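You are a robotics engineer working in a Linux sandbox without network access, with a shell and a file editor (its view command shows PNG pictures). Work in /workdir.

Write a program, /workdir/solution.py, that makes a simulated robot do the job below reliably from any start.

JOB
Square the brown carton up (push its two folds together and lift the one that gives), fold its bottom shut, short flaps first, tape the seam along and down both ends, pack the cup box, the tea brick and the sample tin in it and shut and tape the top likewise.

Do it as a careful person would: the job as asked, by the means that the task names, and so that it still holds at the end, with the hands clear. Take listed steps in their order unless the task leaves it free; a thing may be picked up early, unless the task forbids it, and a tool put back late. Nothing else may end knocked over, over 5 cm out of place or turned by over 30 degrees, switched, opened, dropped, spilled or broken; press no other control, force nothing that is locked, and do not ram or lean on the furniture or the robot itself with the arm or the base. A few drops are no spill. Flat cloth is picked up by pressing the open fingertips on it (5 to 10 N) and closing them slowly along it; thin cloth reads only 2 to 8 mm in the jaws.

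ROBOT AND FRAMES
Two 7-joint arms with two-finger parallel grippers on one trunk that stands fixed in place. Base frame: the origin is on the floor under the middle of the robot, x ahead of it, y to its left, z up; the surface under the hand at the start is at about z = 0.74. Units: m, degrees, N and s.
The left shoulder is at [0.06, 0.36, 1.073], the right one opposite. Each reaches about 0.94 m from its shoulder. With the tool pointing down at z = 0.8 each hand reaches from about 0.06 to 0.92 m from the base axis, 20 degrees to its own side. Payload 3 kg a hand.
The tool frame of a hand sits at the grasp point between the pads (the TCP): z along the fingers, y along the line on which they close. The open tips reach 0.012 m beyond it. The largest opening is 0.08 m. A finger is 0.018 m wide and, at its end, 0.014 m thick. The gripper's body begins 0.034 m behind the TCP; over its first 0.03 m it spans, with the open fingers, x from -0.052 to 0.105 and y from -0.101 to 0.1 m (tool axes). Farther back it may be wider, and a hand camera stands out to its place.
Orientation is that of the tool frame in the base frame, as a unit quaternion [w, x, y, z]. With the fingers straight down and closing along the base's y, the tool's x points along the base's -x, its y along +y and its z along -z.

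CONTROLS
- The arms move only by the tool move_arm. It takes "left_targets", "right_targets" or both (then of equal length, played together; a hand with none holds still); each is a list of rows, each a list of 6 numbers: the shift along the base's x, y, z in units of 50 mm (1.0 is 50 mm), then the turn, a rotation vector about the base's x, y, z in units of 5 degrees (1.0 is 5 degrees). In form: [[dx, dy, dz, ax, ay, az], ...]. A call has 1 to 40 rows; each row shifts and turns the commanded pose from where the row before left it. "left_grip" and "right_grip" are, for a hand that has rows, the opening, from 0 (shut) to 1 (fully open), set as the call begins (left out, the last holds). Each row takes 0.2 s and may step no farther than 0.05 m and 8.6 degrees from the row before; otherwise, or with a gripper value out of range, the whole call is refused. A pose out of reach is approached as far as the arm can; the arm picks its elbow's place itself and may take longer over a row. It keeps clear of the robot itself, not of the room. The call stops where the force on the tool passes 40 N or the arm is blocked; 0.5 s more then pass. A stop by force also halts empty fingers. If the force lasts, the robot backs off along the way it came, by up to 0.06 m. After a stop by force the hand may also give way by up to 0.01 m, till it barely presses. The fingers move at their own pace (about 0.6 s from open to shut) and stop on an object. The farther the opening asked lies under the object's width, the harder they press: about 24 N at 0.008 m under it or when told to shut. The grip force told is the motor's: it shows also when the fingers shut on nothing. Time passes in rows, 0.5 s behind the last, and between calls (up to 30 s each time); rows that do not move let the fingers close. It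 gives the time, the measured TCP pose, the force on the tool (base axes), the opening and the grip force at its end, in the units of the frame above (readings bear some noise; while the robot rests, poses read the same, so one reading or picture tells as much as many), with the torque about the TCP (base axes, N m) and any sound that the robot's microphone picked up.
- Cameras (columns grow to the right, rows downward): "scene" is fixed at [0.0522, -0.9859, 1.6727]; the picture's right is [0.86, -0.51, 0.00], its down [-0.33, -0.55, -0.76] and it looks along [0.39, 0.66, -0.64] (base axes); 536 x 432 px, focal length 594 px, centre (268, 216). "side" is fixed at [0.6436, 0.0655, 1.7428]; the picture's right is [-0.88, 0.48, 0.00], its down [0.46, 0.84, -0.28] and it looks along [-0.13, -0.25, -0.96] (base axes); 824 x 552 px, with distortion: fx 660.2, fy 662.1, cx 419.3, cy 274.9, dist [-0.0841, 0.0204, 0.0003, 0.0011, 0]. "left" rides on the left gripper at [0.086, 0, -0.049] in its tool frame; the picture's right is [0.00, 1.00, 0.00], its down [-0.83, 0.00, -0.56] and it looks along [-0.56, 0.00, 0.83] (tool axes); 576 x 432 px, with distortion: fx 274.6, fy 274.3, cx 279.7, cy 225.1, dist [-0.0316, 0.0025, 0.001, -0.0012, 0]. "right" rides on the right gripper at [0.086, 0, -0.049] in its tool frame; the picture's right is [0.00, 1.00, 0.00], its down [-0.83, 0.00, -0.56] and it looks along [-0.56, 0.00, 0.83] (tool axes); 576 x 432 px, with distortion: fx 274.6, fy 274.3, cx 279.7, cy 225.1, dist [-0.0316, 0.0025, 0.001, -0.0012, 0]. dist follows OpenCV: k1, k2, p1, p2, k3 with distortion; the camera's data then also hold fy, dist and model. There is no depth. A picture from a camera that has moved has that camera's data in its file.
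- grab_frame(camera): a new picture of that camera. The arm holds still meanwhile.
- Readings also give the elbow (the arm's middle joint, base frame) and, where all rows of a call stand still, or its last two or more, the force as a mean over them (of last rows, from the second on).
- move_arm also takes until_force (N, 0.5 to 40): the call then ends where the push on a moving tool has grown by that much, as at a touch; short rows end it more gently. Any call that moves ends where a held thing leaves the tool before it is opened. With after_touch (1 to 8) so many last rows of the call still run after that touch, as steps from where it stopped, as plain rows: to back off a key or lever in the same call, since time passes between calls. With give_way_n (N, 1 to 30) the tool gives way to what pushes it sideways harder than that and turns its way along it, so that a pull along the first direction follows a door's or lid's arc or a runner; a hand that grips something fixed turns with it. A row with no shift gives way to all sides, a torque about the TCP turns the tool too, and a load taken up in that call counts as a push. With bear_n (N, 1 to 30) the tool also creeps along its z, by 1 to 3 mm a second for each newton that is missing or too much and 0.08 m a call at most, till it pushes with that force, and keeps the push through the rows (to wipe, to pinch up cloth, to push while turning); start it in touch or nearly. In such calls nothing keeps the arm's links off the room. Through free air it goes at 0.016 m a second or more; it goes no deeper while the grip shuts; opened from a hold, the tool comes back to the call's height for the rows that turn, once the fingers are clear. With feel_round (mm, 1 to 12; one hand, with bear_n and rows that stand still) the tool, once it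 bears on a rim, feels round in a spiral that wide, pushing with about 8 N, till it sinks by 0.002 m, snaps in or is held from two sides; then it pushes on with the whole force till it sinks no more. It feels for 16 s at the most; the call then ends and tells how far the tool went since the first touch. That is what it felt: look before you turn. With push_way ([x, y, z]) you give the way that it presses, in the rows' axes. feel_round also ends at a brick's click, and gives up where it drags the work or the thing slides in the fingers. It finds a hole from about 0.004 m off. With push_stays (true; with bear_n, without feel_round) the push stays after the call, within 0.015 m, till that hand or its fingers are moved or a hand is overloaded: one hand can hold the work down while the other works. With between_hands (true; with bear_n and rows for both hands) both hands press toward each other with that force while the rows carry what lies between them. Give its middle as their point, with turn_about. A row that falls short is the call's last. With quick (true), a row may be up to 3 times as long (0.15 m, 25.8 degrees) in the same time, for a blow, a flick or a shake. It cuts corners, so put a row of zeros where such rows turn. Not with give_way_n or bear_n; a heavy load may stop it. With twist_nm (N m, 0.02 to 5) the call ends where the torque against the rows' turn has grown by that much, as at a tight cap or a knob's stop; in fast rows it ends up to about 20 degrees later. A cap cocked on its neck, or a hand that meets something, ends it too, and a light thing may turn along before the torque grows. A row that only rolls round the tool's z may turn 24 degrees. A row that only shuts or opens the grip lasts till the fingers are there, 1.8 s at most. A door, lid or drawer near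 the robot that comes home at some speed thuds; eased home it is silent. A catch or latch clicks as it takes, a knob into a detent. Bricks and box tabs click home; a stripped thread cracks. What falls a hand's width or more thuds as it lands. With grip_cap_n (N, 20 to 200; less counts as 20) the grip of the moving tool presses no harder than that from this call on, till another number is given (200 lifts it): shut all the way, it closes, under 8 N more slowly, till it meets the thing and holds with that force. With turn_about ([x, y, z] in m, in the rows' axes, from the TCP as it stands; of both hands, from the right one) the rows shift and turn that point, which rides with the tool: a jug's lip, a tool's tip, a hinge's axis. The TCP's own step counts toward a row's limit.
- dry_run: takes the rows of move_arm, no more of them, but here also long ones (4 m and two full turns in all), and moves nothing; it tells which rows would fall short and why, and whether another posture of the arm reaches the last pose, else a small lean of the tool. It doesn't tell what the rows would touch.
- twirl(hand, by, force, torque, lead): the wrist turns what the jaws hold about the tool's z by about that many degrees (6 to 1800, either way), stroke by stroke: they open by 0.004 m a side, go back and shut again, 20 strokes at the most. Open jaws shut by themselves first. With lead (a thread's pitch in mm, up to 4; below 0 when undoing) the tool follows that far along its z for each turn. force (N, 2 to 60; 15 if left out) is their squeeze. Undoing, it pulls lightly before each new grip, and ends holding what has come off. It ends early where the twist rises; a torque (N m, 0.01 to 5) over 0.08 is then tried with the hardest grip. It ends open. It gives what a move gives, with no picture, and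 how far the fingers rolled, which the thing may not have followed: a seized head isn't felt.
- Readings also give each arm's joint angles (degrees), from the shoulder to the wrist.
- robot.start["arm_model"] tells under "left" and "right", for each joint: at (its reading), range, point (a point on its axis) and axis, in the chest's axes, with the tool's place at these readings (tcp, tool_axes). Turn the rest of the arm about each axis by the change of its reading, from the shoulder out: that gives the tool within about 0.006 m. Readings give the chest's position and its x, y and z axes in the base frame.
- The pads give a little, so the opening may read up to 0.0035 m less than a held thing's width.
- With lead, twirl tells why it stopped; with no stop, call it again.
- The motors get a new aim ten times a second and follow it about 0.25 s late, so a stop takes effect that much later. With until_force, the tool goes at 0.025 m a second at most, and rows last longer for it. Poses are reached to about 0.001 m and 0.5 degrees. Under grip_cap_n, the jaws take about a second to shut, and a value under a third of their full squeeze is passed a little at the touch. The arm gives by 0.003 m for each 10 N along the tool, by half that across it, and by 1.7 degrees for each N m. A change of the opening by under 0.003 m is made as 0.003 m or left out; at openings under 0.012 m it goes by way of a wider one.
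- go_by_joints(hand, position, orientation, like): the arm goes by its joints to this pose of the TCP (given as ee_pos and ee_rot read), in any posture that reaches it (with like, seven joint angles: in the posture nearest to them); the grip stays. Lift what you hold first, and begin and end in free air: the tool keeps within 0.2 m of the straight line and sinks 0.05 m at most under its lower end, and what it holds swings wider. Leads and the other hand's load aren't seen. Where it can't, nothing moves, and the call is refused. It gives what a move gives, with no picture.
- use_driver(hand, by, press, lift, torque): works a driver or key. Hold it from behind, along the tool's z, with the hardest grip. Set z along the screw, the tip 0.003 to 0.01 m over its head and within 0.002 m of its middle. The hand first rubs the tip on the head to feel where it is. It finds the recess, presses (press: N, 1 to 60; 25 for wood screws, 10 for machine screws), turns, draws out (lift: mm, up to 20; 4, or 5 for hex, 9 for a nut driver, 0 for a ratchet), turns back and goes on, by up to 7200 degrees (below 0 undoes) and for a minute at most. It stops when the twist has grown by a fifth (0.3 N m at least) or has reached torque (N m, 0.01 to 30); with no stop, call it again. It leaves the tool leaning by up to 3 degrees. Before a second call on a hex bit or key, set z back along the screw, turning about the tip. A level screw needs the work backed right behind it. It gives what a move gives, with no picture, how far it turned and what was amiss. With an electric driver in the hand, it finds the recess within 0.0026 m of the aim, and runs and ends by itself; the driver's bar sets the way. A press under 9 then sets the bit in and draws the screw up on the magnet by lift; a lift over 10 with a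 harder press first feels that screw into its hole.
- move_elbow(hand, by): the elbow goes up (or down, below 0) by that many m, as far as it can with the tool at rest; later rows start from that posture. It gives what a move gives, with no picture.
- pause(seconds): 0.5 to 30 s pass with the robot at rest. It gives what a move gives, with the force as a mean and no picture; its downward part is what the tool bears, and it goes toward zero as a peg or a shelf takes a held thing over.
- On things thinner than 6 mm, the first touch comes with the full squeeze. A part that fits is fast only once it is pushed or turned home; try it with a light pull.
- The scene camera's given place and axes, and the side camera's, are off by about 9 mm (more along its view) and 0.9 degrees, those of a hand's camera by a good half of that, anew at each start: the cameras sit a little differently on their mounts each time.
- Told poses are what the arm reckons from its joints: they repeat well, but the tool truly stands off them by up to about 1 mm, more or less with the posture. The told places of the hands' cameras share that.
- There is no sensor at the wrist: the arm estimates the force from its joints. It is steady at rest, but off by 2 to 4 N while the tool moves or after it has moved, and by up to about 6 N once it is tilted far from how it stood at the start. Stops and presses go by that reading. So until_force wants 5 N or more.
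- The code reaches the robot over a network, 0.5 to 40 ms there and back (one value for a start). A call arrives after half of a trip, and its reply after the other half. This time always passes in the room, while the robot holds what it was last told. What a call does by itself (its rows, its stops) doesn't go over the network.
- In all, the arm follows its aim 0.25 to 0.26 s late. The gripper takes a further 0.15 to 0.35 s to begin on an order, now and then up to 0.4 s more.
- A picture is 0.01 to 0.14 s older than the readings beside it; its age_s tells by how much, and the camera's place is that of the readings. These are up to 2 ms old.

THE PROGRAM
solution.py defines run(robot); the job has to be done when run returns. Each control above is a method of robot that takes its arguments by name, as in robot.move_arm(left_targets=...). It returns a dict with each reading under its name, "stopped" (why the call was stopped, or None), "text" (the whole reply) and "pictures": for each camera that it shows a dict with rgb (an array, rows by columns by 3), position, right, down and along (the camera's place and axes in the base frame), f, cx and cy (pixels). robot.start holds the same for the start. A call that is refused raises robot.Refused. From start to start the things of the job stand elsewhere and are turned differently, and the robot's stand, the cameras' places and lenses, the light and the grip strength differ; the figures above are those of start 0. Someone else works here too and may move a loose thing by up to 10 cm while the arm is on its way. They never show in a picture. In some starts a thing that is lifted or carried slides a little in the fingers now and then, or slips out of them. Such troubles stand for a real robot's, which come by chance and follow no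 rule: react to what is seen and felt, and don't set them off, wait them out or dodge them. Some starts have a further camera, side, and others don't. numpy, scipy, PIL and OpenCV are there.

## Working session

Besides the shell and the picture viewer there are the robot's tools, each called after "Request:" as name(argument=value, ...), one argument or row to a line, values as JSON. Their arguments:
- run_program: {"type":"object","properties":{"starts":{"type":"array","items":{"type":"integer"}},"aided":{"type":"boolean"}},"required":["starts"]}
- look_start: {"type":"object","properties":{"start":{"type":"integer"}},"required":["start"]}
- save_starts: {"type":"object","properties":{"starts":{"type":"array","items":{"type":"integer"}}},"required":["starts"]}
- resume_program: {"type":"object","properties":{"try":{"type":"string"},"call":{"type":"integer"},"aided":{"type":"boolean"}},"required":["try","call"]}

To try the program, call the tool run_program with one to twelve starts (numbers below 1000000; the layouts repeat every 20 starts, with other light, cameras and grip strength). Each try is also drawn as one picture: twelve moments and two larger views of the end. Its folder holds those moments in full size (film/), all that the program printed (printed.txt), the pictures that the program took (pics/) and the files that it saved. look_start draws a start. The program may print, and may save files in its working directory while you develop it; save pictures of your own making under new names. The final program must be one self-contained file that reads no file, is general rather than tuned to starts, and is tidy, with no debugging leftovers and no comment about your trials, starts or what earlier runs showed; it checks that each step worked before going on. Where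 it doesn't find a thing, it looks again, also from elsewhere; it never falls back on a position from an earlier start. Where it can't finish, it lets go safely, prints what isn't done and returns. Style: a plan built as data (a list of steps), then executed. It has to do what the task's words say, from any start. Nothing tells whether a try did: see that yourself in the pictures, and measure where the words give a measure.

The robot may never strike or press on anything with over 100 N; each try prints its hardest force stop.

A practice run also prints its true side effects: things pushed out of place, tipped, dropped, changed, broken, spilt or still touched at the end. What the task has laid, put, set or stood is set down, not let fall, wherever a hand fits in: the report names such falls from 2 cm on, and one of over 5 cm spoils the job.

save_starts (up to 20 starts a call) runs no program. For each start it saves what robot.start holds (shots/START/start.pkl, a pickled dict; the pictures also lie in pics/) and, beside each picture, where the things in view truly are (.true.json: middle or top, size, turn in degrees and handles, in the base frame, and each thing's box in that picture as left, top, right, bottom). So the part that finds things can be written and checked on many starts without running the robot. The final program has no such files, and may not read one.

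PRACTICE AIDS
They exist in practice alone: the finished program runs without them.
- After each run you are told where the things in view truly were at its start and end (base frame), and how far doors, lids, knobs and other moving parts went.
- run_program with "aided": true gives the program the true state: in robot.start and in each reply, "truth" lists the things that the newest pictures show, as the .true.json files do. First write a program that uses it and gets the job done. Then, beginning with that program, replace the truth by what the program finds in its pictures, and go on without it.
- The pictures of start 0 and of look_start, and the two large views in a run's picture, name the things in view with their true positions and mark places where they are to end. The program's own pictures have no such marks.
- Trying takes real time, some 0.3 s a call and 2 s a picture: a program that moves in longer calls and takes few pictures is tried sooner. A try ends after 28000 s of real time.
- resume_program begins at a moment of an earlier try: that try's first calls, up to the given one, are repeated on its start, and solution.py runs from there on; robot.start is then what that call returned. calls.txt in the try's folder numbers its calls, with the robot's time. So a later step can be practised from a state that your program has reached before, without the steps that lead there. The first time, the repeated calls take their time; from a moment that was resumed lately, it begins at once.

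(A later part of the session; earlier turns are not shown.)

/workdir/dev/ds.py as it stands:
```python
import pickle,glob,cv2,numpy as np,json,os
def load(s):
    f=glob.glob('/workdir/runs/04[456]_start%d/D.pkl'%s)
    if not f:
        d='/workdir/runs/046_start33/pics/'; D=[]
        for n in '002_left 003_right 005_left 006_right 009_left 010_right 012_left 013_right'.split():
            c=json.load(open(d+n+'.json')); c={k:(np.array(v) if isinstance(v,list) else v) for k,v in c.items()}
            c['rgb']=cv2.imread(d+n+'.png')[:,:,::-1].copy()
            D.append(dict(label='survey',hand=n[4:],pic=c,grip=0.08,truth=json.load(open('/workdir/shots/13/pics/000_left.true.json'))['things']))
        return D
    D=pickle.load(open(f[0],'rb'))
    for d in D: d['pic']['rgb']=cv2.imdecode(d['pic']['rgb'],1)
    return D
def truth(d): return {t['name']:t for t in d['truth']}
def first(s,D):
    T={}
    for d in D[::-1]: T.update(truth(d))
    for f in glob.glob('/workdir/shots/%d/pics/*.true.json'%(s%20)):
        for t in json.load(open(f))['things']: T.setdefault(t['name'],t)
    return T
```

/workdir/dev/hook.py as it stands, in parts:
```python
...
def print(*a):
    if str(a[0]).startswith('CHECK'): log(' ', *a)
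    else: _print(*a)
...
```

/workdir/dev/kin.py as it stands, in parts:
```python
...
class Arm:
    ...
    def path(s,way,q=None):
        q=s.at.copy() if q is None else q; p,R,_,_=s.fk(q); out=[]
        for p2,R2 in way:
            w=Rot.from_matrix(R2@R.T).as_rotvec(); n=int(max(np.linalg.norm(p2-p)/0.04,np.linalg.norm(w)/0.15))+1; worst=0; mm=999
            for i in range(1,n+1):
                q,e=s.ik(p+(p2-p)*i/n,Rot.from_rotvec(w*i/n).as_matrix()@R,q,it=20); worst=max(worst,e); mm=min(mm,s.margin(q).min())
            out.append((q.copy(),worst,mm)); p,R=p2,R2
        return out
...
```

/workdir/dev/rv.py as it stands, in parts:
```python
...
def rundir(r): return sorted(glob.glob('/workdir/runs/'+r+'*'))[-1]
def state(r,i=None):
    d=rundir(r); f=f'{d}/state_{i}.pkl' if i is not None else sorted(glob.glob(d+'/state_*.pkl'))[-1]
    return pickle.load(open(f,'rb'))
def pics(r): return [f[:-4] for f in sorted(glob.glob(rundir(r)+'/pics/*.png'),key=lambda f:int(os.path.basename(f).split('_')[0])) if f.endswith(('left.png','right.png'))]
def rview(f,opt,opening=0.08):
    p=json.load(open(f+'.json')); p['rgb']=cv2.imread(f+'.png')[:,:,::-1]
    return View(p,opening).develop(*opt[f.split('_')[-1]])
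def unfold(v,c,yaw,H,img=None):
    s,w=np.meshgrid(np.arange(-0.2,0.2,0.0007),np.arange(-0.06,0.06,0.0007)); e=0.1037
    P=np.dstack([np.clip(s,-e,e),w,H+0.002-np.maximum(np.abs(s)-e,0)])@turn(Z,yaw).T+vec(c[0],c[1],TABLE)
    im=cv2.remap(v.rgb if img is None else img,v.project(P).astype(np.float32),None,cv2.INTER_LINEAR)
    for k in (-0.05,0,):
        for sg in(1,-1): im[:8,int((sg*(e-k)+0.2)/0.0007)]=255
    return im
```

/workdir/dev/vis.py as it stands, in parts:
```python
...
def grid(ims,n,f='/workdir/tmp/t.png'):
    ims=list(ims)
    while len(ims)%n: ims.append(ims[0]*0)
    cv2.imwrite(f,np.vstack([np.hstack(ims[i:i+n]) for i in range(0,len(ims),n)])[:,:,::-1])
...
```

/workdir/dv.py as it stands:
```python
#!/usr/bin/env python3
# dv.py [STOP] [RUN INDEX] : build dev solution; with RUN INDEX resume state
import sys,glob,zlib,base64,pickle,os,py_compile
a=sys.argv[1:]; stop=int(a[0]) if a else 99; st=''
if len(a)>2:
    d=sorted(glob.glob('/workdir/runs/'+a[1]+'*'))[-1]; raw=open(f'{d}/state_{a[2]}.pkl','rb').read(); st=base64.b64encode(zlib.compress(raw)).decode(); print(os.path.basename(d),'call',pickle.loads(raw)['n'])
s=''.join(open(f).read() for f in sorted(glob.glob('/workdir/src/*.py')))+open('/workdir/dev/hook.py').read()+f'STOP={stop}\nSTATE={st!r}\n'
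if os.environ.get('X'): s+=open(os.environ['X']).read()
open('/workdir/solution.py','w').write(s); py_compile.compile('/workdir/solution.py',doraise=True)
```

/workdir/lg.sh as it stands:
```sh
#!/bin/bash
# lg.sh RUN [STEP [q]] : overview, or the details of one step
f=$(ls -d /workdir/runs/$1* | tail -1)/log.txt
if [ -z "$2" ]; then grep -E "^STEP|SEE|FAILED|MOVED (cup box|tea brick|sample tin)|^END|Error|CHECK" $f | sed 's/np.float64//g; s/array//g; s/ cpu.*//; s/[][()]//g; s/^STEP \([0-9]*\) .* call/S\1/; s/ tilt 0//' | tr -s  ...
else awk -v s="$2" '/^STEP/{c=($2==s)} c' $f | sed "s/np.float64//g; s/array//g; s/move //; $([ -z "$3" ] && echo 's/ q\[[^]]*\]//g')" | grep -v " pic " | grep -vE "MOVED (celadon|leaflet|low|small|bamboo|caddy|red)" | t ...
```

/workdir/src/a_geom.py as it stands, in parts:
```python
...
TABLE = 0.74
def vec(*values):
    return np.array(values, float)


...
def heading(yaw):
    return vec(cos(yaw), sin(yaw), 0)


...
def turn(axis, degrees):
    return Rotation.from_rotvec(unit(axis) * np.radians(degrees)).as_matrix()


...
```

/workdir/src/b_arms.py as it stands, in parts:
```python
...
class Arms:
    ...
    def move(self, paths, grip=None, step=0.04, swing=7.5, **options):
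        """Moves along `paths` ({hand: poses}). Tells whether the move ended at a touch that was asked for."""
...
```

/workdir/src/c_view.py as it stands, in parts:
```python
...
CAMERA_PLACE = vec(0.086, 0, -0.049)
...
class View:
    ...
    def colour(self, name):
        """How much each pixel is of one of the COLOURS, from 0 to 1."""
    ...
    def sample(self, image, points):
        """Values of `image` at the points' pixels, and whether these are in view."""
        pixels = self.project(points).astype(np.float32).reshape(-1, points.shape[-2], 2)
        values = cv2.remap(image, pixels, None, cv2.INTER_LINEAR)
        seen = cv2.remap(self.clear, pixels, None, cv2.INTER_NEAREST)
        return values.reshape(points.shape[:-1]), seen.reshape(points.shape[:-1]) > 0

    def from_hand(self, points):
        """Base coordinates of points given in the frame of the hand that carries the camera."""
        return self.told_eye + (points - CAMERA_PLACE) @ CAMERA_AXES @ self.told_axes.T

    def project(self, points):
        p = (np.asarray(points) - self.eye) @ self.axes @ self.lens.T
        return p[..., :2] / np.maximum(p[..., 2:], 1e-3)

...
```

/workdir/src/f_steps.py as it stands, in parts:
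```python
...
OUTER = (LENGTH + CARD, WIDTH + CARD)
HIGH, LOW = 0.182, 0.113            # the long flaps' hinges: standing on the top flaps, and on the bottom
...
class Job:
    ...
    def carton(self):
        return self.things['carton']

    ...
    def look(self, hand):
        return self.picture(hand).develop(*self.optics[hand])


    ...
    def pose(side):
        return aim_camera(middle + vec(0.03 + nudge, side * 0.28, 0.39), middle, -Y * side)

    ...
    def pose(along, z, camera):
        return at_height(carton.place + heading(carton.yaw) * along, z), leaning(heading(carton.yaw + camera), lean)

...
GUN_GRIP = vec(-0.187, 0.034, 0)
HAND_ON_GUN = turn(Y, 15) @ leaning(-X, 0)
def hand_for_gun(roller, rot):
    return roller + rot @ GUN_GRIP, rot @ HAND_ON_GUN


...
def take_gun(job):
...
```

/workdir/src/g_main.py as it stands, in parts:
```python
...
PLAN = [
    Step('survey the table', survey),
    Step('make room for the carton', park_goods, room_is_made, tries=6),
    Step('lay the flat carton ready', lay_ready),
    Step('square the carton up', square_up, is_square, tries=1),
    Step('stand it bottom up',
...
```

```bash
cd /workdir && ./lg.sh 052_start26 9 q;  ./lg.sh 052_start26 14 q | tail -12; cat dev/rv.py; ls runs/052_start26/pics | tr '\n' ' ' | cut -c1-1500
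```

```text
STEP 9 tape the bottom call 132 t=217
 .133 221s r[ 0.414 -0.554 1. ] F[-2 2 0] g80 q[-13 -12 -12 141 -10 65 -21] 
 .134 223s r[ 0.414 -0.554 0.83 ] F[-2 2 0] g80 q[-14 10 -13 146 -8 37 -21] 
 locate red 0.6000 -0.5825 1.4 q0.88 []
 SEE tape gun q0.88 err [0.6 1.5] 0.4 tilt 0
 .136 225s r[ 0.413 -0.554 0.83 ] F[-1 2 0] g48 q[-14 10 -13 147 -8 37 -21] 
 .137 226s r[ 0.413 -0.554 0.77 ] F[-1 2 1] g48 q[-14 21 -12 145 -6 28 -21] 
 .138 228s r[ 0.412 -0.554 0.769] F[-2 2 0] g22 q[-15 21 -12 145 -6 28 -22] GUN[-2 0 0] tilt0/0 G38
 .139 229s paus l[0.49 0.145 1.173] F[ 0 -1 0] g80 q[ 26 -12 -1 117 3 79 -65] r[ 0.413 -0.554 0.769] F[-2 4 5] g22 q[-14 21 -12 145 -6 28 -22] GUN[-2 0 0] tilt0/0 G38
 .140 233s r[ 0.444 -0.573 0.873] F[-1 5 -4] g22 q[-37 43 -4 97 25 113 -44] GUN[ -3 0 -23] tilt61/67 G38
 .141 234s r[ 0.457 -0.585 0.931] F[ 1 5 -2] g22 q[-44 48 -3 90 39 132 -36] GUN[ -4 0 -23] tilt81/87 G38
 .142 237s r[ 0.549 -0.254 1.191] F[ 0 4 -1] g22 q[-21 24 13 96 66 134 6] GUN[ -3 -1 -23] tilt83/89 G38
 .143 240s l[ 0.408 -0.08 0.999] F[0 0 0] g76 q[ 40 7 12 121 -2 52 -99] 
 .144 241s l[ 0.408 -0.081 0.96 ] F[ 0 -1 2] g76 q[ 40 10 12 123 -3 47 -98] bbf=58 
 .145 242s l[ 0.408 -0.081 0.936] F[ 0 -1 10] g47 q[ 40 13 12 124 -4 43 -97] bbf=90 fbf=89 
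 .146 246s r[0.635 0.041 1.054] F[0 5 0] g22 q[ 2 47 20 84 84 97 62] GUN[ -3 -1 -22] tilt87/89 G38
 .147 247s r[0.624 0.035 1.044] F[ 4 7 -1] g22 q[ 1 46 20 88 84 98 60] GUN[ -2 -1 -22] tilt87/89 G38
 .148 251s r[0.62 0.033 1.044] F[4 6 0] g22 q[ 1 46 20 89 84 98 59] GUN[ -3 1 -22] tilt87/89 G38
 .149 253s r[0.619 0.034 1.1 ] F[ 3 7 -2] g22 q[ 0 40 22 91 86 97 63] rip GUN[ -3 1 -22] tilt87/90 G38
 .150 256s r[0.582 0.014 1.131] F[ 0 5 -2] g22 q[ -3 32 23 99 86 101 55] GUN[ -3 1 -22] tilt86/89 G38
 .151 259s r[0.582 0.015 1.119] F[1 6 7] g22 q[ -3 33 22 98 85 101 54] rip GUN[ -3 0 -22] tilt86/90 G38
 .152 260s r[0.568 0.006 1.12 ] F[ 2 6 11] g22 q[ -4 31 23 103 86 102 51] GUN[ -3 0 -22] tilt87/90 G38
 .153 263s l[0.433 0.161 1.094] F[0 1 0] g48 q[ 31 -23 -3 139 -1 64 -123] 
 .154 272s r[ 0.376 -0.096 1.079] F[0 7 5] g22 q[-12 8 21 136 70 113 -15] rip, rip, rip, rip GUN[ -4 1 -23] tilt89/90 G38
 .155 278s r[ 0.237 -0.17 1.028] F[0 7 3] g22 q[-15 -6 17 159 56 114 -49] snap GUN[ -4 2 -23] tilt90/90 G38
 .156 280s l[ 0.527 -0.016 0.985] F[0 0 0] g68 q[ 36 14 3 114 -1 52 -112] 
 .157 282s l[ 0.528 -0.017 0.936] F[ 0 0 15] g68 q[ 36 18 4 116 -2 46 -112] 
 .158 284s r[ 0.214 -0.182 1.012] F[-1 5 0] g22 q[-16 -6 16 163 53 112 -54] GUN[ -4 1 -24] tilt90/90 G38
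 .159 287s r[ 0.222 -0.178 1.012] F[-6 2 -2] g22 q[-15 -5 16 161 54 112 -52] GUN[ -3 1 -24] tilt90/90 G38
 .160 290s r[ 0.222 -0.178 0.96 ] F[-6 2 0] g22 q[-14 7 16 159 51 103 -58] GUN[ -3 0 -24] tilt90/90 G38
 .161 293s r[ 0.232 -0.174 0.996] F[ 0 6 -1] g22 q[-15 2 15 160 55 110 -35] GUN[ -3 0 -23] tilt90/89 G38
 .162 294s r[ 0.238 -0.17 1.13 ] F[-1 6 -2] g22 q[-15 -22 12 160 64 128 -12] GUN[ -3 0 -24] tilt90/89 G38
 .163 296s r[ 0.388 -0.374 1.191] F[-2 7 -2] g22 q[-24 6 -2 119 46 147 -16] GUN[ -3 0 -24] tilt90/89 G38
 .164 298s l[ 0.527 -0.016 1.094] F[1 0 0] g68 q[ 34 8 5 105 -1 67 -112] 
 .165 303s r[ 0.445 -0.571 0.891] F[ 0 4 -2] g22 q[-34 41 -7 98 27 114 -46] GUN[ -4 1 -24] tilt68/67 G38
 .166 306s r[ 0.417 -0.553 0.791] F[-3 2 2] g22 q[-11 18 -15 145 -4 32 -25] row 16 (right hand): the force on the tool passed its limit GUN[ -3 0 -22] tilt0/0 G38
 FAILED stopped in row 16 (right hand): the force on the tool passed its limit at 48 N (the readings are from after the stop); the commanded pose is now the measured one
 .167 308s l[ 0.527 -0.015 1.2 ] F[-1 0 1] g68 q[ 34 7 6 91 -1 82 -112] 
 .168 311s r[ 0.418 -0.553 1. ] F[-1 2 -6] g22 q[-10 -11 -16 140 -10 66 -22] GUN[ -3 0 -21] tilt0/1 G38
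 .169 315s r[ 0.443 -0.572 0.891] F[ 0 5 -2] g22 q[-24 43 -20 97 31 118 -50] GUN[ -3 1 -22] tilt67/67 G38
 .170 319s r[ 0.416 -0.553 0.789] F[-2 3 5] g22 q[ 5 20 -29 144 6 33 -30] row 16 (right hand): the force on the tool passed its limit GUN[ -3 0 -20] tilt0/1 G38
 .171 323s l[0.492 0.144 1.173] F[ 0 -1 0] g80 q[ 25 -12 0 116 3 79 -65] r[ 0.49 -0.242 1.172] F[-1 3 0] g80 q[ 31 -19 -14 122 -2 80 -72] 
 locate card 0.4643 -0.0466 29.3 q0.89 [ 5. 83. 81.]
 SEE carton 0.464 -0.047 29.3 q0.89 [ 5. 83. 81.] err (([ 1.3, -0.1]), (1.5)) bbf=90 fbf=89 lbf=90 rbf=90 rw=87 cpu 0.7
 .174 325s l[0.533 0.133 1.101] F[0 0 0] g80 q[ 26 -5 -7 121 24 66 -102] r[ 0.395 -0.227 1.101] F[1 2 0] g80 q[ 30 -45 -14 158 9 52 -56] 
 .232 424s r[ 0.484 -0.346 1.173] F[-2 1 0] g80 q[ 2 -22 -1 125 1 81 -89] 
 .233 425s r[ 0.484 -0.346 1.201] F[-2 1 -2] g80 q[ 2 -22 -1 121 1 85 -89] 
 .234 428s l[0.482 0.036 1.173] F[1 0 1] g78 q[ 23 -4 13 108 5 79 -55] r[ 0.483 -0.35 1.174] F[-1 2 1] g80 q[ 2 -22 -1 125 1 81 -89] 
 locate card 0.4560 -0.1574 -0.3 q0.87 [ -2. -56. -55. 1. -0.]
 SEE carton 0.456 -0.157 -0.3 q0.87 [ -2. -56. -55. 1. -0.] err (([ 0.5, -0.9]), (-0.1)) btf=-57 ftf=-56 rw=87 cpu 1.1
 .237 430s l[ 0.46 -0.149 1.04 ] F[1 0 1] g78 q[ 43 36 19 71 -23 98 -27] 
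 FAILED check the left hand fell short of its aim
 .238 431s l[ 0.46 -0.149 1.04 ] F[ 1 -1 1] g78 q[ 43 36 19 71 -22 98 -27] 
 .239 432s l[ 0.459 -0.149 1.073] F[ 0 0 -2] g78 q[ 44 36 19 67 -22 102 -28] 
 .240 433s r[ 0.483 -0.35 1.174] F[0 1 0] g80 q[ 2 -22 -1 125 1 81 -89] 
 .241 434s r[ 0.482 -0.35 1.201] F[-1 1 -2] g80 q[ 2 -22 -1 121 1 85 -89] 
END call 241 434.3 bbf=89 btf=-57 fbf=89 ftf=-56 lbf=89 rbf=89 rw=87
# helpers to look at pictures of a run
exec(open('/workdir/dev/vis.py').read())
import glob,json
def rundir(r): return sorted(glob.glob('/workdir/runs/'+r+'*'))[-1]
def state(r,i=None):
    d=rundir(r); f=f'{d}/state_{i}.pkl' if i is not None else sorted(glob.glob(d+'/state_*.pkl'))[-1]
    return pickle.load(open(f,'rb'))
def pics(r): return [f[:-4] for f in sorted(glob.glob(rundir(r)+'/pics/*.png'),key=lambda f:int(os.path.basename(f).split('_')[0])) if f.endswith(('left.png','right.png'))]
def rview(f,opt,opening=0.08):
    p=json.load(open(f+'.json')); p['rgb']=cv2.imread(f+'.png')[:,:,::-1]
    return View(p,opening).develop(*opt[f.split('_')[-1]])
def unfold(v,c,yaw,H,img=None):
    s,w=np.meshgrid(np.arange(-0.2,0.2,0.0007),np.arange(-0.06,0.06,0.0007)); e=0.1037
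    P=np.dstack([np.clip(s,-e,e),w,H+0.002-np.maximum(np.abs(s)-e,0)])@turn(Z,yaw).T+vec(c[0],c[1],TABLE)
    im=cv2.remap(v.rgb if img is None else img,v.project(P).astype(np.float32),None,cv2.INTER_LINEAR)
    for k in (-0.05,0,):
        for sg in(1,-1): im[:8,int((sg*(e-k)+0.2)/0.0007)]=255
    return im
000_left.json 000_left.png 000_right.json 000_right.png 000_scene.json 000_scene.png 000_side.json 000_side.png 002_left.json 002_left.png 003_right.json 003_right.png 005_left.json 005_left.png 006_right.json 006_right.png 009_left.json 009_left.png 010_right.json 010_right.png 012_left.json 012_left.png 013_right.json 013_right.png 017_left.json 017_left.png 033_left.json 033_left.png 051_left.json 051_left.png 052_right.json 052_right.png 061_left.json 061_left.png 062_right.json 062_right.png 104_left.json 104_left.png 105_right.json 105_right.png 118_left.json 118_left.png 119_right.json 119_right.png 128_left.json 128_left.png 129_right.json 129_right.png 139_left.json 139_left.png 140_right.json 140_right.png 149_left.json 149_left.png 150_right.json 150_right.png 159_left.json 159_left.png 160_right.json 160_right.png 164_right.json 164_right.png 207_left.json 207_left.png 208_right.json 208_right.png 210_left.json 210_left.png 211_right.json 211_right.png 220_left.json 220_left.png 221_right.json 221_right.png 231_left.json 231_left.png 232_right.json 232_right.png 234_left.json 234_left.png 235_right.json 235_right.png 245_left.json 245_left.png 246_right.json 246_right.png 254_left.json 254_left.png 255_right.json 255_right.png 258_left.json 258_left.png 275_left.json 275_left.png 276_right.json 276_right.png 
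```

```bash
cd /workdir && ls runs/052_start35; sed -n 199,204p runs/052_start35/calls.txt | cut -c1-400; cat > tmp/v1.py <<'E'
exec(open('/workdir/dev/rv.py').read())
rows=[]
for r,H in (('052_start35',HIGH),('052_start26',HIGH)):
    S=state(r,10); opt=S['rest']['optics']; P=pics(r); print([os.path.basename(p) for p in P][-18:])
E
python3 tmp/v1.py; cat dev/vis.py | head -40
```

```text
calls.txt
film
film.png
log.txt
pics
printed.txt
solution.py
state_0.pkl
state_1.pkl
state_10.pkl
state_11.pkl
state_12.pkl
state_13.pkl
state_14.pkl
state_2.pkl
state_3.pkl
state_4.pkl
state_5.pkl
state_6.pkl
state_7.pkl
state_8.pkl
state_9.pkl
199 370.6 s move_arm
200 372.1 s move_arm
201 374.4 s move_arm
202 377.1 s move_arm
203 378.4 s move_arm
204 380.3 s move_arm
['135_right', '177_left', '178_right', '180_left', '181_right', '189_left', '190_right', '199_left', '200_right', '202_left', '203_right', '212_left', '213_right', '222_left', '223_right', '226_left', '244_left', '245_right']
['164_right', '207_left', '208_right', '210_left', '211_right', '220_left', '221_right', '231_left', '232_right', '234_left', '235_right', '245_left', '246_right', '254_left', '255_right', '258_left', '275_left', '276_right']
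import sys,time,os; sys.path.insert(0,'/workdir/dev')
for _f in sorted(os.listdir('/workdir/src')):
    if _f.endswith('.py'): exec(compile(open('/workdir/src/'+_f).read(),_f,'exec'))
from ds import *
np.set_printoptions(precision=1,suppress=True,linewidth=200)
CAL=pickle.load(open('/workdir/tmp/cal2.pkl','rb')) if os.path.exists('/workdir/tmp/cal2.pkl') else {}
def views(s):
    D=load(s)
    for d in D: d['v']=View(d['pic'],d['grip'])
    for h in HANDS:
        if (s,h) not in CAL:
            V=[d['v'] for d in D if d['hand']==h and d['label']=='survey']
            CAL[s,h]=(mounting_error(V),table_grey(V)); pickle.dump(CAL,open('/workdir/tmp/cal2.pkl','wb'))
    for d in D: d['v'].develop(*CAL[s,d['hand']])
    return D
def grid(ims,n,f='/workdir/tmp/t.png'):
    ims=list(ims)
    while len(ims)%n: ims.append(ims[0]*0)
    cv2.imwrite(f,np.vstack([np.hstack(ims[i:i+n]) for i in range(0,len(ims),n)])[:,:,::-1])
def classes(v):
    col=dict(table=(128,128,128),card=(190,140,70),tape=(255,120,0),red=(255,0,0),blue=(0,0,255),green=(0,200,0),cream=(255,255,150))
    im=sum(v.colour(k)[...,None]*np.array(c) for k,c in col.items())
    im[v.clear==0]=(60,0,60)
    return np.clip(im,0,255).astype(np.uint8)
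def draw(v,things,col=(0,255,255)):
    im=v.rgb.copy()
    for t in things:
        if t is None: continue
        P=t.parts(); w,n=outline(v,P)
        for p in v.project(w@np.vstack(P)): cv2.circle(im,tuple(np.round(p*8).astype(int)),8,col,-1,shift=3)
    return im
def tpose(T,n):
    t=T[n]; c=vec(*t['centre']); y=t['yaw']
    if n=='brown carton': c=c+heading(y)*0.07
    if n=='red tape gun': c=c-turn(Z,y)@vec(-0.1415,0.0505,0)
    return c,y
def err(th,T,n):
    if th is None: return np.full(4,99.)
    c,y=tpose(T,n); d=turn(Z,-y)@(th.place-c)
    return np.r_[d[:2]*1000,0 if n=='sample tin' else wrap(th.yaw-y,th.period),th.quality*100]
```

```bash
cd /workdir && cat > tmp/v1.py <<'E'
exec(open('/workdir/dev/rv.py').read())
rows=[]
for r,n in (('052_start35',('180_left','181_right')),('052_start26',('210_left','211_right'))):
    S=state(r,10); opt=S['rest']['optics']; c=S['things']['carton']
    for k in n:
        v=rview(rundir(r)+'/pics/'+k,opt); u=unfold(v,c[:2],c[2],HIGH)
        rows.append(np.vstack([v.rgb,np.pad(u,((0,0),(0,576-u.shape[1]),(0,0)))]))
grid(rows,2)
E
python3 tmp/v1.py
```

```text
(no output)
```

View /workdir/tmp/t.png

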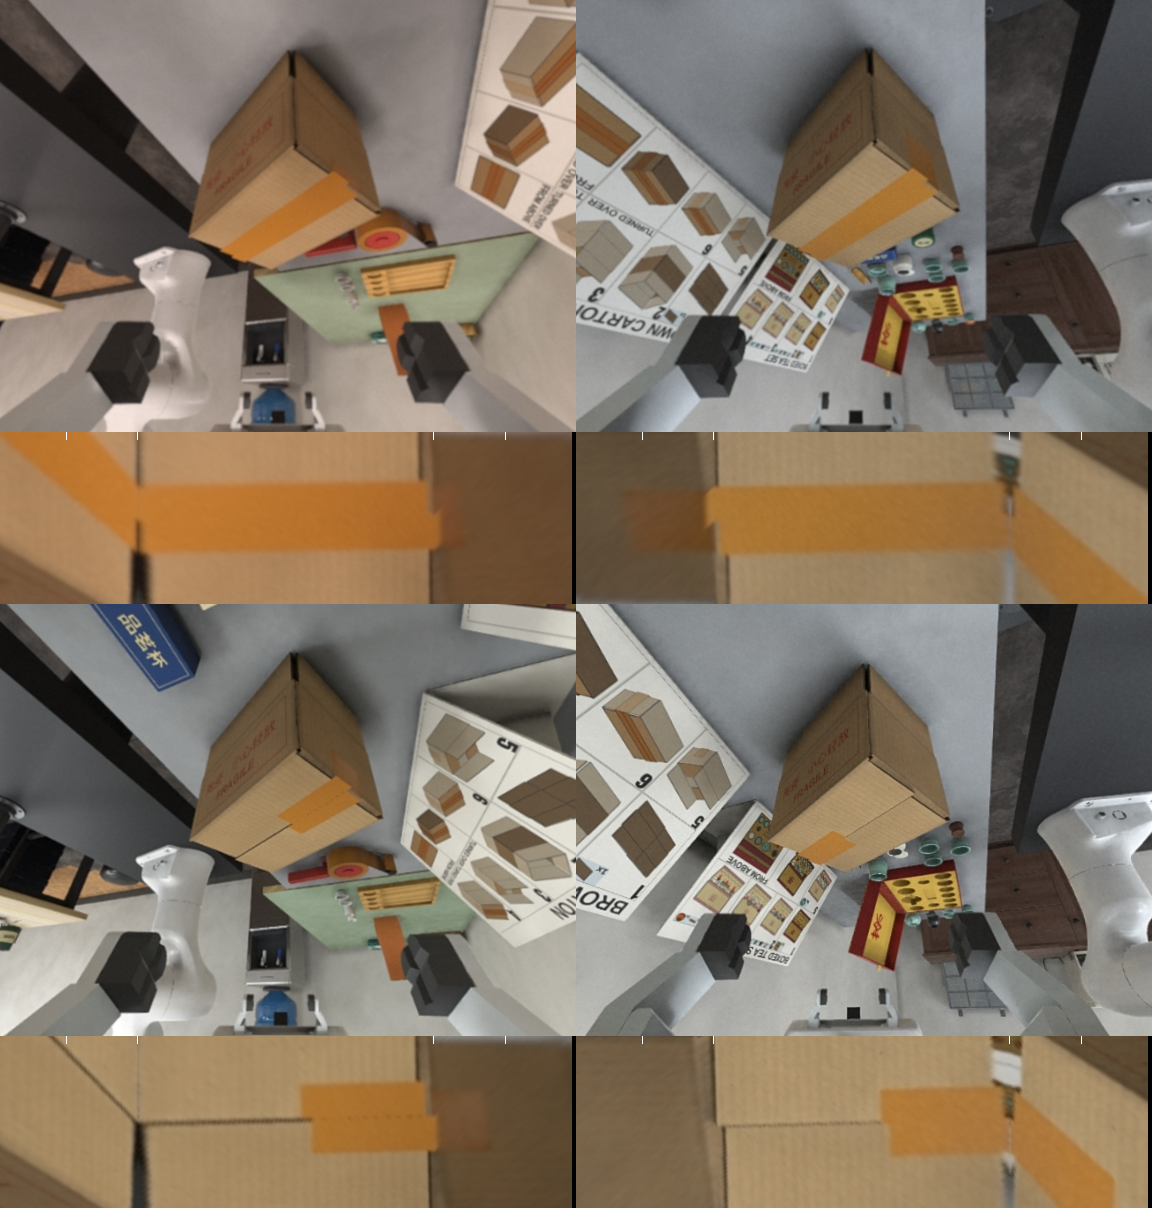

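```bash
cd /workdir
cat > tmp/x1.py <<'E'
def tape(job, height):
    arms, yaw = job.arms, job.carton.yaw
    u, w = heading(yaw), heading(yaw + 90)
    def point(along, up, across=0.0):
        return job.carton.place + u * along + w * across + Z * (height + 0.002 + up)
    def gun_at(along, up, pitch, across=0.0):
        return hand_for_gun(point(along, up, across), turn(Z, yaw) @ turn(Y, pitch) @ turn(X, 90))
    g = arms.grasp
    def grasp(*a):
        g(*a); job.look('right')
    arms.grasp = grasp
    take_gun(job); job.look('right')
    arms.move({'right': [gun_at(0.1, 0.12, 40, -0.22)]}); job.look('right')
    arms.move({'right': [gun_at(0.14, 0.08, 90), gun_at(0.135, 0.04, 100)]}); job.look('right')
PLAN[9].action = partial(tape, height=HIGH); PLAN[9].check = None; PLAN[9].tries = 1
E
X=tmp/x1.py ./dv.py 10 052_start26 9
```

```text
052_start26 call 132
```

Request:
resume_program(
  try="052_start26",
  call=132,
  aided=true,
)

```text
start 26: the program ran to its end; ended at 239 s after 15 calls; force stops 0; side effects: tape gun is still touched; picture: runs/053_start26/film.png
truly, at the start (base frame, m): brown carton middle [0.387, -0.196, 0.742], turned -69.0 degrees; cup box middle [0.391, 0.145, 0.762], turned -85.0 degrees; brown carton inside top [0.341, -0.214, 0.813], turned -69.0 degrees; tea brick middle [0.484, 0.025, 0.753], turned 131.0 degrees; sample tin middle [0.585, 0.166, 0.762], turned -101.0 degrees; brown carton back wall middle [0.437, -0.327, 0.751], turned to 178.0 degrees (shut 90.0, open 0.0); brown carton back top flap middle [0.523, -0.293, 0.751], turned to 0.0 degrees (shut 90.0, open 0.0); leaflet middle [0.804, 0.23, 0.873], turned -90.0 degrees; brown carton back bottom flap middle [0.352, -0.36, 0.751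], turned to 0.0 degrees (shut 90.0, open 0.0); brown carton left wall middle [0.376, -0.168, 0.748], turned to 2.0 degrees (shut 90.0, open 0.0); brown carton front top flap middle [0.472, -0.163, 0.742], turned to 0.0 degrees (shut 90.0, open 0.0); celadon strainer middle [0.555, 0.295, 0.752], turned 90.0 degrees; brown carton left top flap middle [0.457, -0.136, 0.748], turned to 0.0 degrees (shut 90.0, open 0.0); small caddy middle [0.473, 0.265, 0.765], turned 90.0 degrees; brown carton front bottom flap middle [0.302, -0.229, 0.742], turned to 0.0 degrees (shut 90.0, open 0.0); brown carton left bottom flap middle [0.294, -0.2, 0.748], turned to 0.0 degrees (shut 90.0, open 0.0)
truly, at the end (base frame, m): brown carton middle [0.494, -0.114, 0.866], turned 27.0 degrees; cup box middle [0.384, 0.146, 0.762], turned -90.0 degrees; brown carton inside top [0.461, -0.05, 0.916], turned 27.0 degrees; tea brick middle [0.495, 0.168, 0.753], turned 0.0 degrees; sample tin middle [0.585, 0.166, 0.762], turned -101.0 degrees; red tape gun middle [0.64, 0.066, 1.097], turned -125.0 degrees; brown carton back bottom flap middle [0.447, -0.007, 0.945], turned to 49.9 degrees (shut 90.0, open 0.0); brown carton front bottom flap middle [0.481, -0.089, 0.945], turned to 50.0 degrees (shut 90.0, open 0.0); brown carton back wall middle [0.434, 0.017, 0.866], turned to 92.8 degrees (shut 90.0, open 0.0); brown carton left bottom flap middle [0.406, -0.08, 0.918], turned to 90.3 degrees (shut 90.0, open 0.0); leaflet middle [0.804, 0.23, 0.873], turned -90.0 degrees; brown carton left wall middle [0.373, -0.095, 0.866], turned to 87.2 degrees (shut 90.0, open 0.0); brown carton back top flap middle [0.434, 0.017, 0.775], turned to -0.1 degrees (shut 90.0, open 0.0); brown carton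 front top flap middle [0.493, -0.113, 0.775], turned to 1.4 degrees (shut 90.0, open 0.0); small caddy middle [0.473, 0.265, 0.765], turned 90.0 degrees
truly, parts that move: brown carton back wall turns from 90 (shut) to 0 (open) degrees: 178 at the start, 48.3 to 178 on the way, 92.8 at the end; brown carton back top flap turns from 90 (shut) to 0 (open) degrees: 0 at the start, -0.1 to 1.8 on the way, -0.1 at the end; brown carton back bottom flap turns from 90 (shut) to 0 (open) degrees: 0 at the start, -0.3 to 85.4 on the way, 49.9 at the end; brown carton left wall turns from 90 (shut) to 0 (open) degrees: 2 at the start, 2 to 131.7 on the way, 87.2 at the end; brown carton front top flap turns from 90 (shut) to 0 (open) degrees: 0 at the start, -0.2 to 1.4 on the way, 1.4 at the end; brown carton left top flap turns from 90 (shut) to 0 (open) degrees: 0 at the start, 0 to 0 on the way, 0 at the end; brown carton front bottom flap turns from 90 (shut) to 0 (open) degrees: 0 at the start, 0 to 85.6 on the way, 50 at the end; brown carton left bottom flap turns from 90 (shut) to 0 (open) degrees: 0 at the start, 0 to 149.6 on the way, 90.3 at the end
All steps are done.
```

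```bash
cd /workdir && ./lg.sh 053 9 | cut -c1-120; cat > tmp/v2.py <<'E'
exec(open('/workdir/dev/rv.py').read())
S=state('052_start26',10); opt=S['rest']['optics']
P=[p for p in pics('053') if p.endswith('right')][-4:]; print(P)
grid([rview(p,opt,0.022).rgb for p in P],2)
E
python3 tmp/v2.py
```

```text
STEP 9 tape the bottom call 132 t=218
 .133 220s r[ 0.413 -0.554 1.001] F[-1 1 -1] g80 bbf=49 fbf=50 lbf=90 rbf=90 
 .134 223s r[ 0.414 -0.554 0.829] F[-1 2 0] g80 
 locate red 0.5999 -0.5824 1.4 q0.88 []
 SEE tape gun q0.88 err [0.6 1.6] 0.4 tilt 0
 .136 224s r[ 0.413 -0.554 0.829] F[ 0 2 -1] g48 
 .137 225s r[ 0.413 -0.553 0.77 ] F[-2 1 1] g48 
 .138 227s r[ 0.413 -0.554 0.77 ] F[-2 2 0] g22 GUN[-1 0 0] tilt0/0 G38
 .139 228s paus l[0.49 0.145 1.173] F[ 0 -1 0] g80 r[ 0.413 -0.554 0.77 ] F[-2 2 0] g22 GUN[-1 0 0] tilt0/0 G38
 .141 232s r[ 0.444 -0.573 0.873] F[-1 6 -3] g22 GUN[ -3 0 -21] tilt61/67 G38
 .142 233s r[ 0.457 -0.585 0.93 ] F[ 1 4 -2] g22 GUN[ -2 -1 -21] tilt82/87 G38
 .144 236s r[ 0.55 -0.254 1.19 ] F[-3 6 -2] g22 GUN[ -3 -1 -22] tilt83/89 G38
 .146 239s r[0.642 0.045 1.143] F[-1 5 -1] g22 GUN[ -2 -1 -20] tilt86/89 G38
END call 147 None bbf=49 fbf=50 lbf=90 rbf=90
['/workdir/runs/053_start26/pics/170_right', '/workdir/runs/053_start26/pics/173_right', '/workdir/runs/053_start26/pics/176_right', '/workdir/runs/053_start26/pics/178_right']
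```

View /workdir/tmp/t.png

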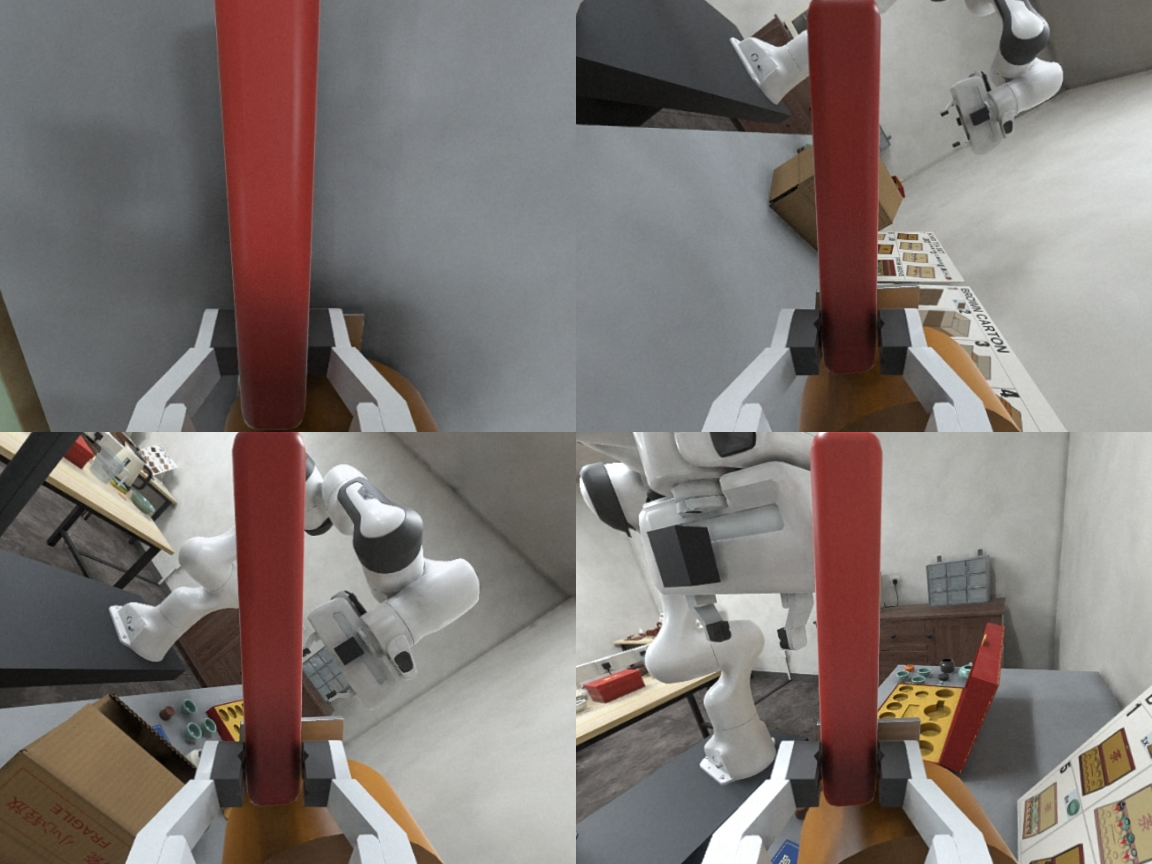

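```bash
cd /workdir && cat > tmp/v3.py <<'E'
exec(open('/workdir/dev/rv.py').read())
S=state('052_start26',10); opt=S['rest']['optics']
P=[p for p in pics('053') if p.endswith('right')][-4:]
v=rview(P[0],opt,0.022)
def pr(p,d): return v.project(v.from_hand((vec(*p)+d-GUN_GRIP)@HAND_ON_GUN))
print('cam in gun',HAND_ON_GUN@CAMERA_PLACE+GUN_GRIP)
for d in [(0,0,0),(0,0,-.009),(0,0,-.021),(.005,0,0),(.01,0,0),(.02,0,0)]:
    print(d,[pr((x,y,0.0145),vec(*d)) for x in(-0.294,-0.23,-0.165) for y in (0.0234,0.0446)])
for p in P:
    w=rview(p,opt,0.022); r=w.colour('red')>.5
    print([(row,np.flatnonzero(r[row,200:340])[[0,-1]]+200) for row in (5,60,150,250)], np.flatnonzero(r[:,272])[[0,-1]])
E
python3 tmp/v3.py
```

```text
cam in gun [-0.3  0.   0.1]
(0, 0, 0) [array([210.8, -55.9]), array([323.4, -55.3]), array([230.3, 253.6]), array([310.5, 253.6]), array([241.2, 426.7]), array([303.2, 426.5])]
(0, 0, -0.009) [array([220.4, -29.6]), array([317.1, -29.2]), array([235.4, 240.7]), array([307.1, 240.7]), array([244.3, 402. ]), array([301.2, 401.9])]
(0, 0, -0.021) [array([229.6,  -4.2]), array([311. ,  -3.9]), array([240.7, 227.1]), array([303.6, 227.1]), array([247.7, 374.9]), array([298.9, 374.8])]
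(0.005, 0, 0) [array([212.9, -22.9]), array([322. , -22.5]), array([231.4, 270.4]), array([309.8, 270.4]), array([241.9, 436.8]), array([302.8, 436.6])]
(0.01, 0, 0) [array([214.9,   8. ]), array([320.7,   8.4]), array([232.4, 286.5]), array([309.1, 286.5]), array([242.5, 446.6]), array([302.4, 446.3])]
(0.02, 0, 0) [array([218.4,  64.8]), array([318.4,  65. ]), array([234.3, 316.8]), array([307.8, 316.6]), array([243.6, 465.2]), array([301.6, 464.9])]
[(5, array([215, 319])), (60, array([219, 317])), (150, array([224, 313])), (250, array([231, 310]))] [  0 429]
[(5, array([234, 297])), (60, array([233, 302])), (150, array([238, 301])), (250, array([243, 301]))] [  0 372]
[(5, array([237, 295])), (60, array([235, 304])), (150, array([238, 302])), (250, array([242, 301]))] [  0 372]
[(5, array([239, 300])), (60, array([238, 304])), (150, array([240, 302])), (250, array([243, 301]))] [  0 373]
```

```bash
cd /workdir && cat > tmp/v4.py <<'E'
exec(open('/workdir/dev/rv.py').read())
def prof(v,c,H,side):
    e=OUTER[0]/2
    s,w=np.meshgrid(side*np.arange(0.003,0.18,0.006),np.r_[-0.05,-0.04,-0.012,-0.006,0.006,0.012,0.04,0.05])
    P=np.dstack([np.clip(s,-e,e),w,H+0.002-np.maximum(np.abs(s)-e,0)])@turn(Z,c[2]).T+vec(c[0],c[1],TABLE)
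    val,seen=v.sample(v.tint[...,0]-v.tint[...,1],P)
    return val[2:6].mean(0)-np.median(val[[0,1,6,7]],axis=0)
for r,n in (('052_start35',('180_left','181_right')),('052_start26',('210_left','211_right'))):
    S=state(r,10); opt=S['rest']['optics']; c=S['things']['carton']
    for k,side in zip(n,(1,-1)):
        v=rview(rundir(r)+'/pics/'+k,opt); print(r,k,' '.join('%d'%x for x in prof(v,c,HIGH,side)*100))
E
python3 tmp/v4.py
```

```text
052_start35 180_left 71 72 72 71 71 72 70 69 69 69 70 68 69 69 69 66 53 38 26 16 10 0 0 0 0 0 1 0 0 1
052_start35 181_right 67 67 67 68 70 70 68 68 69 68 67 69 68 67 67 66 55 47 58 47 42 38 36 34 33 28 22 12 2 0
052_start26 210_left -1 6 35 64 70 71 69 68 68 70 69 69 69 70 71 68 47 39 19 14 13 11 10 8 1 0 0 0 0 1
052_start26 211_right 0 0 0 0 0 0 -1 -1 -1 0 0 0 -1 0 0 0 0 -3 -1 0 -1 0 0 0 0 0 0 0 0 0
```

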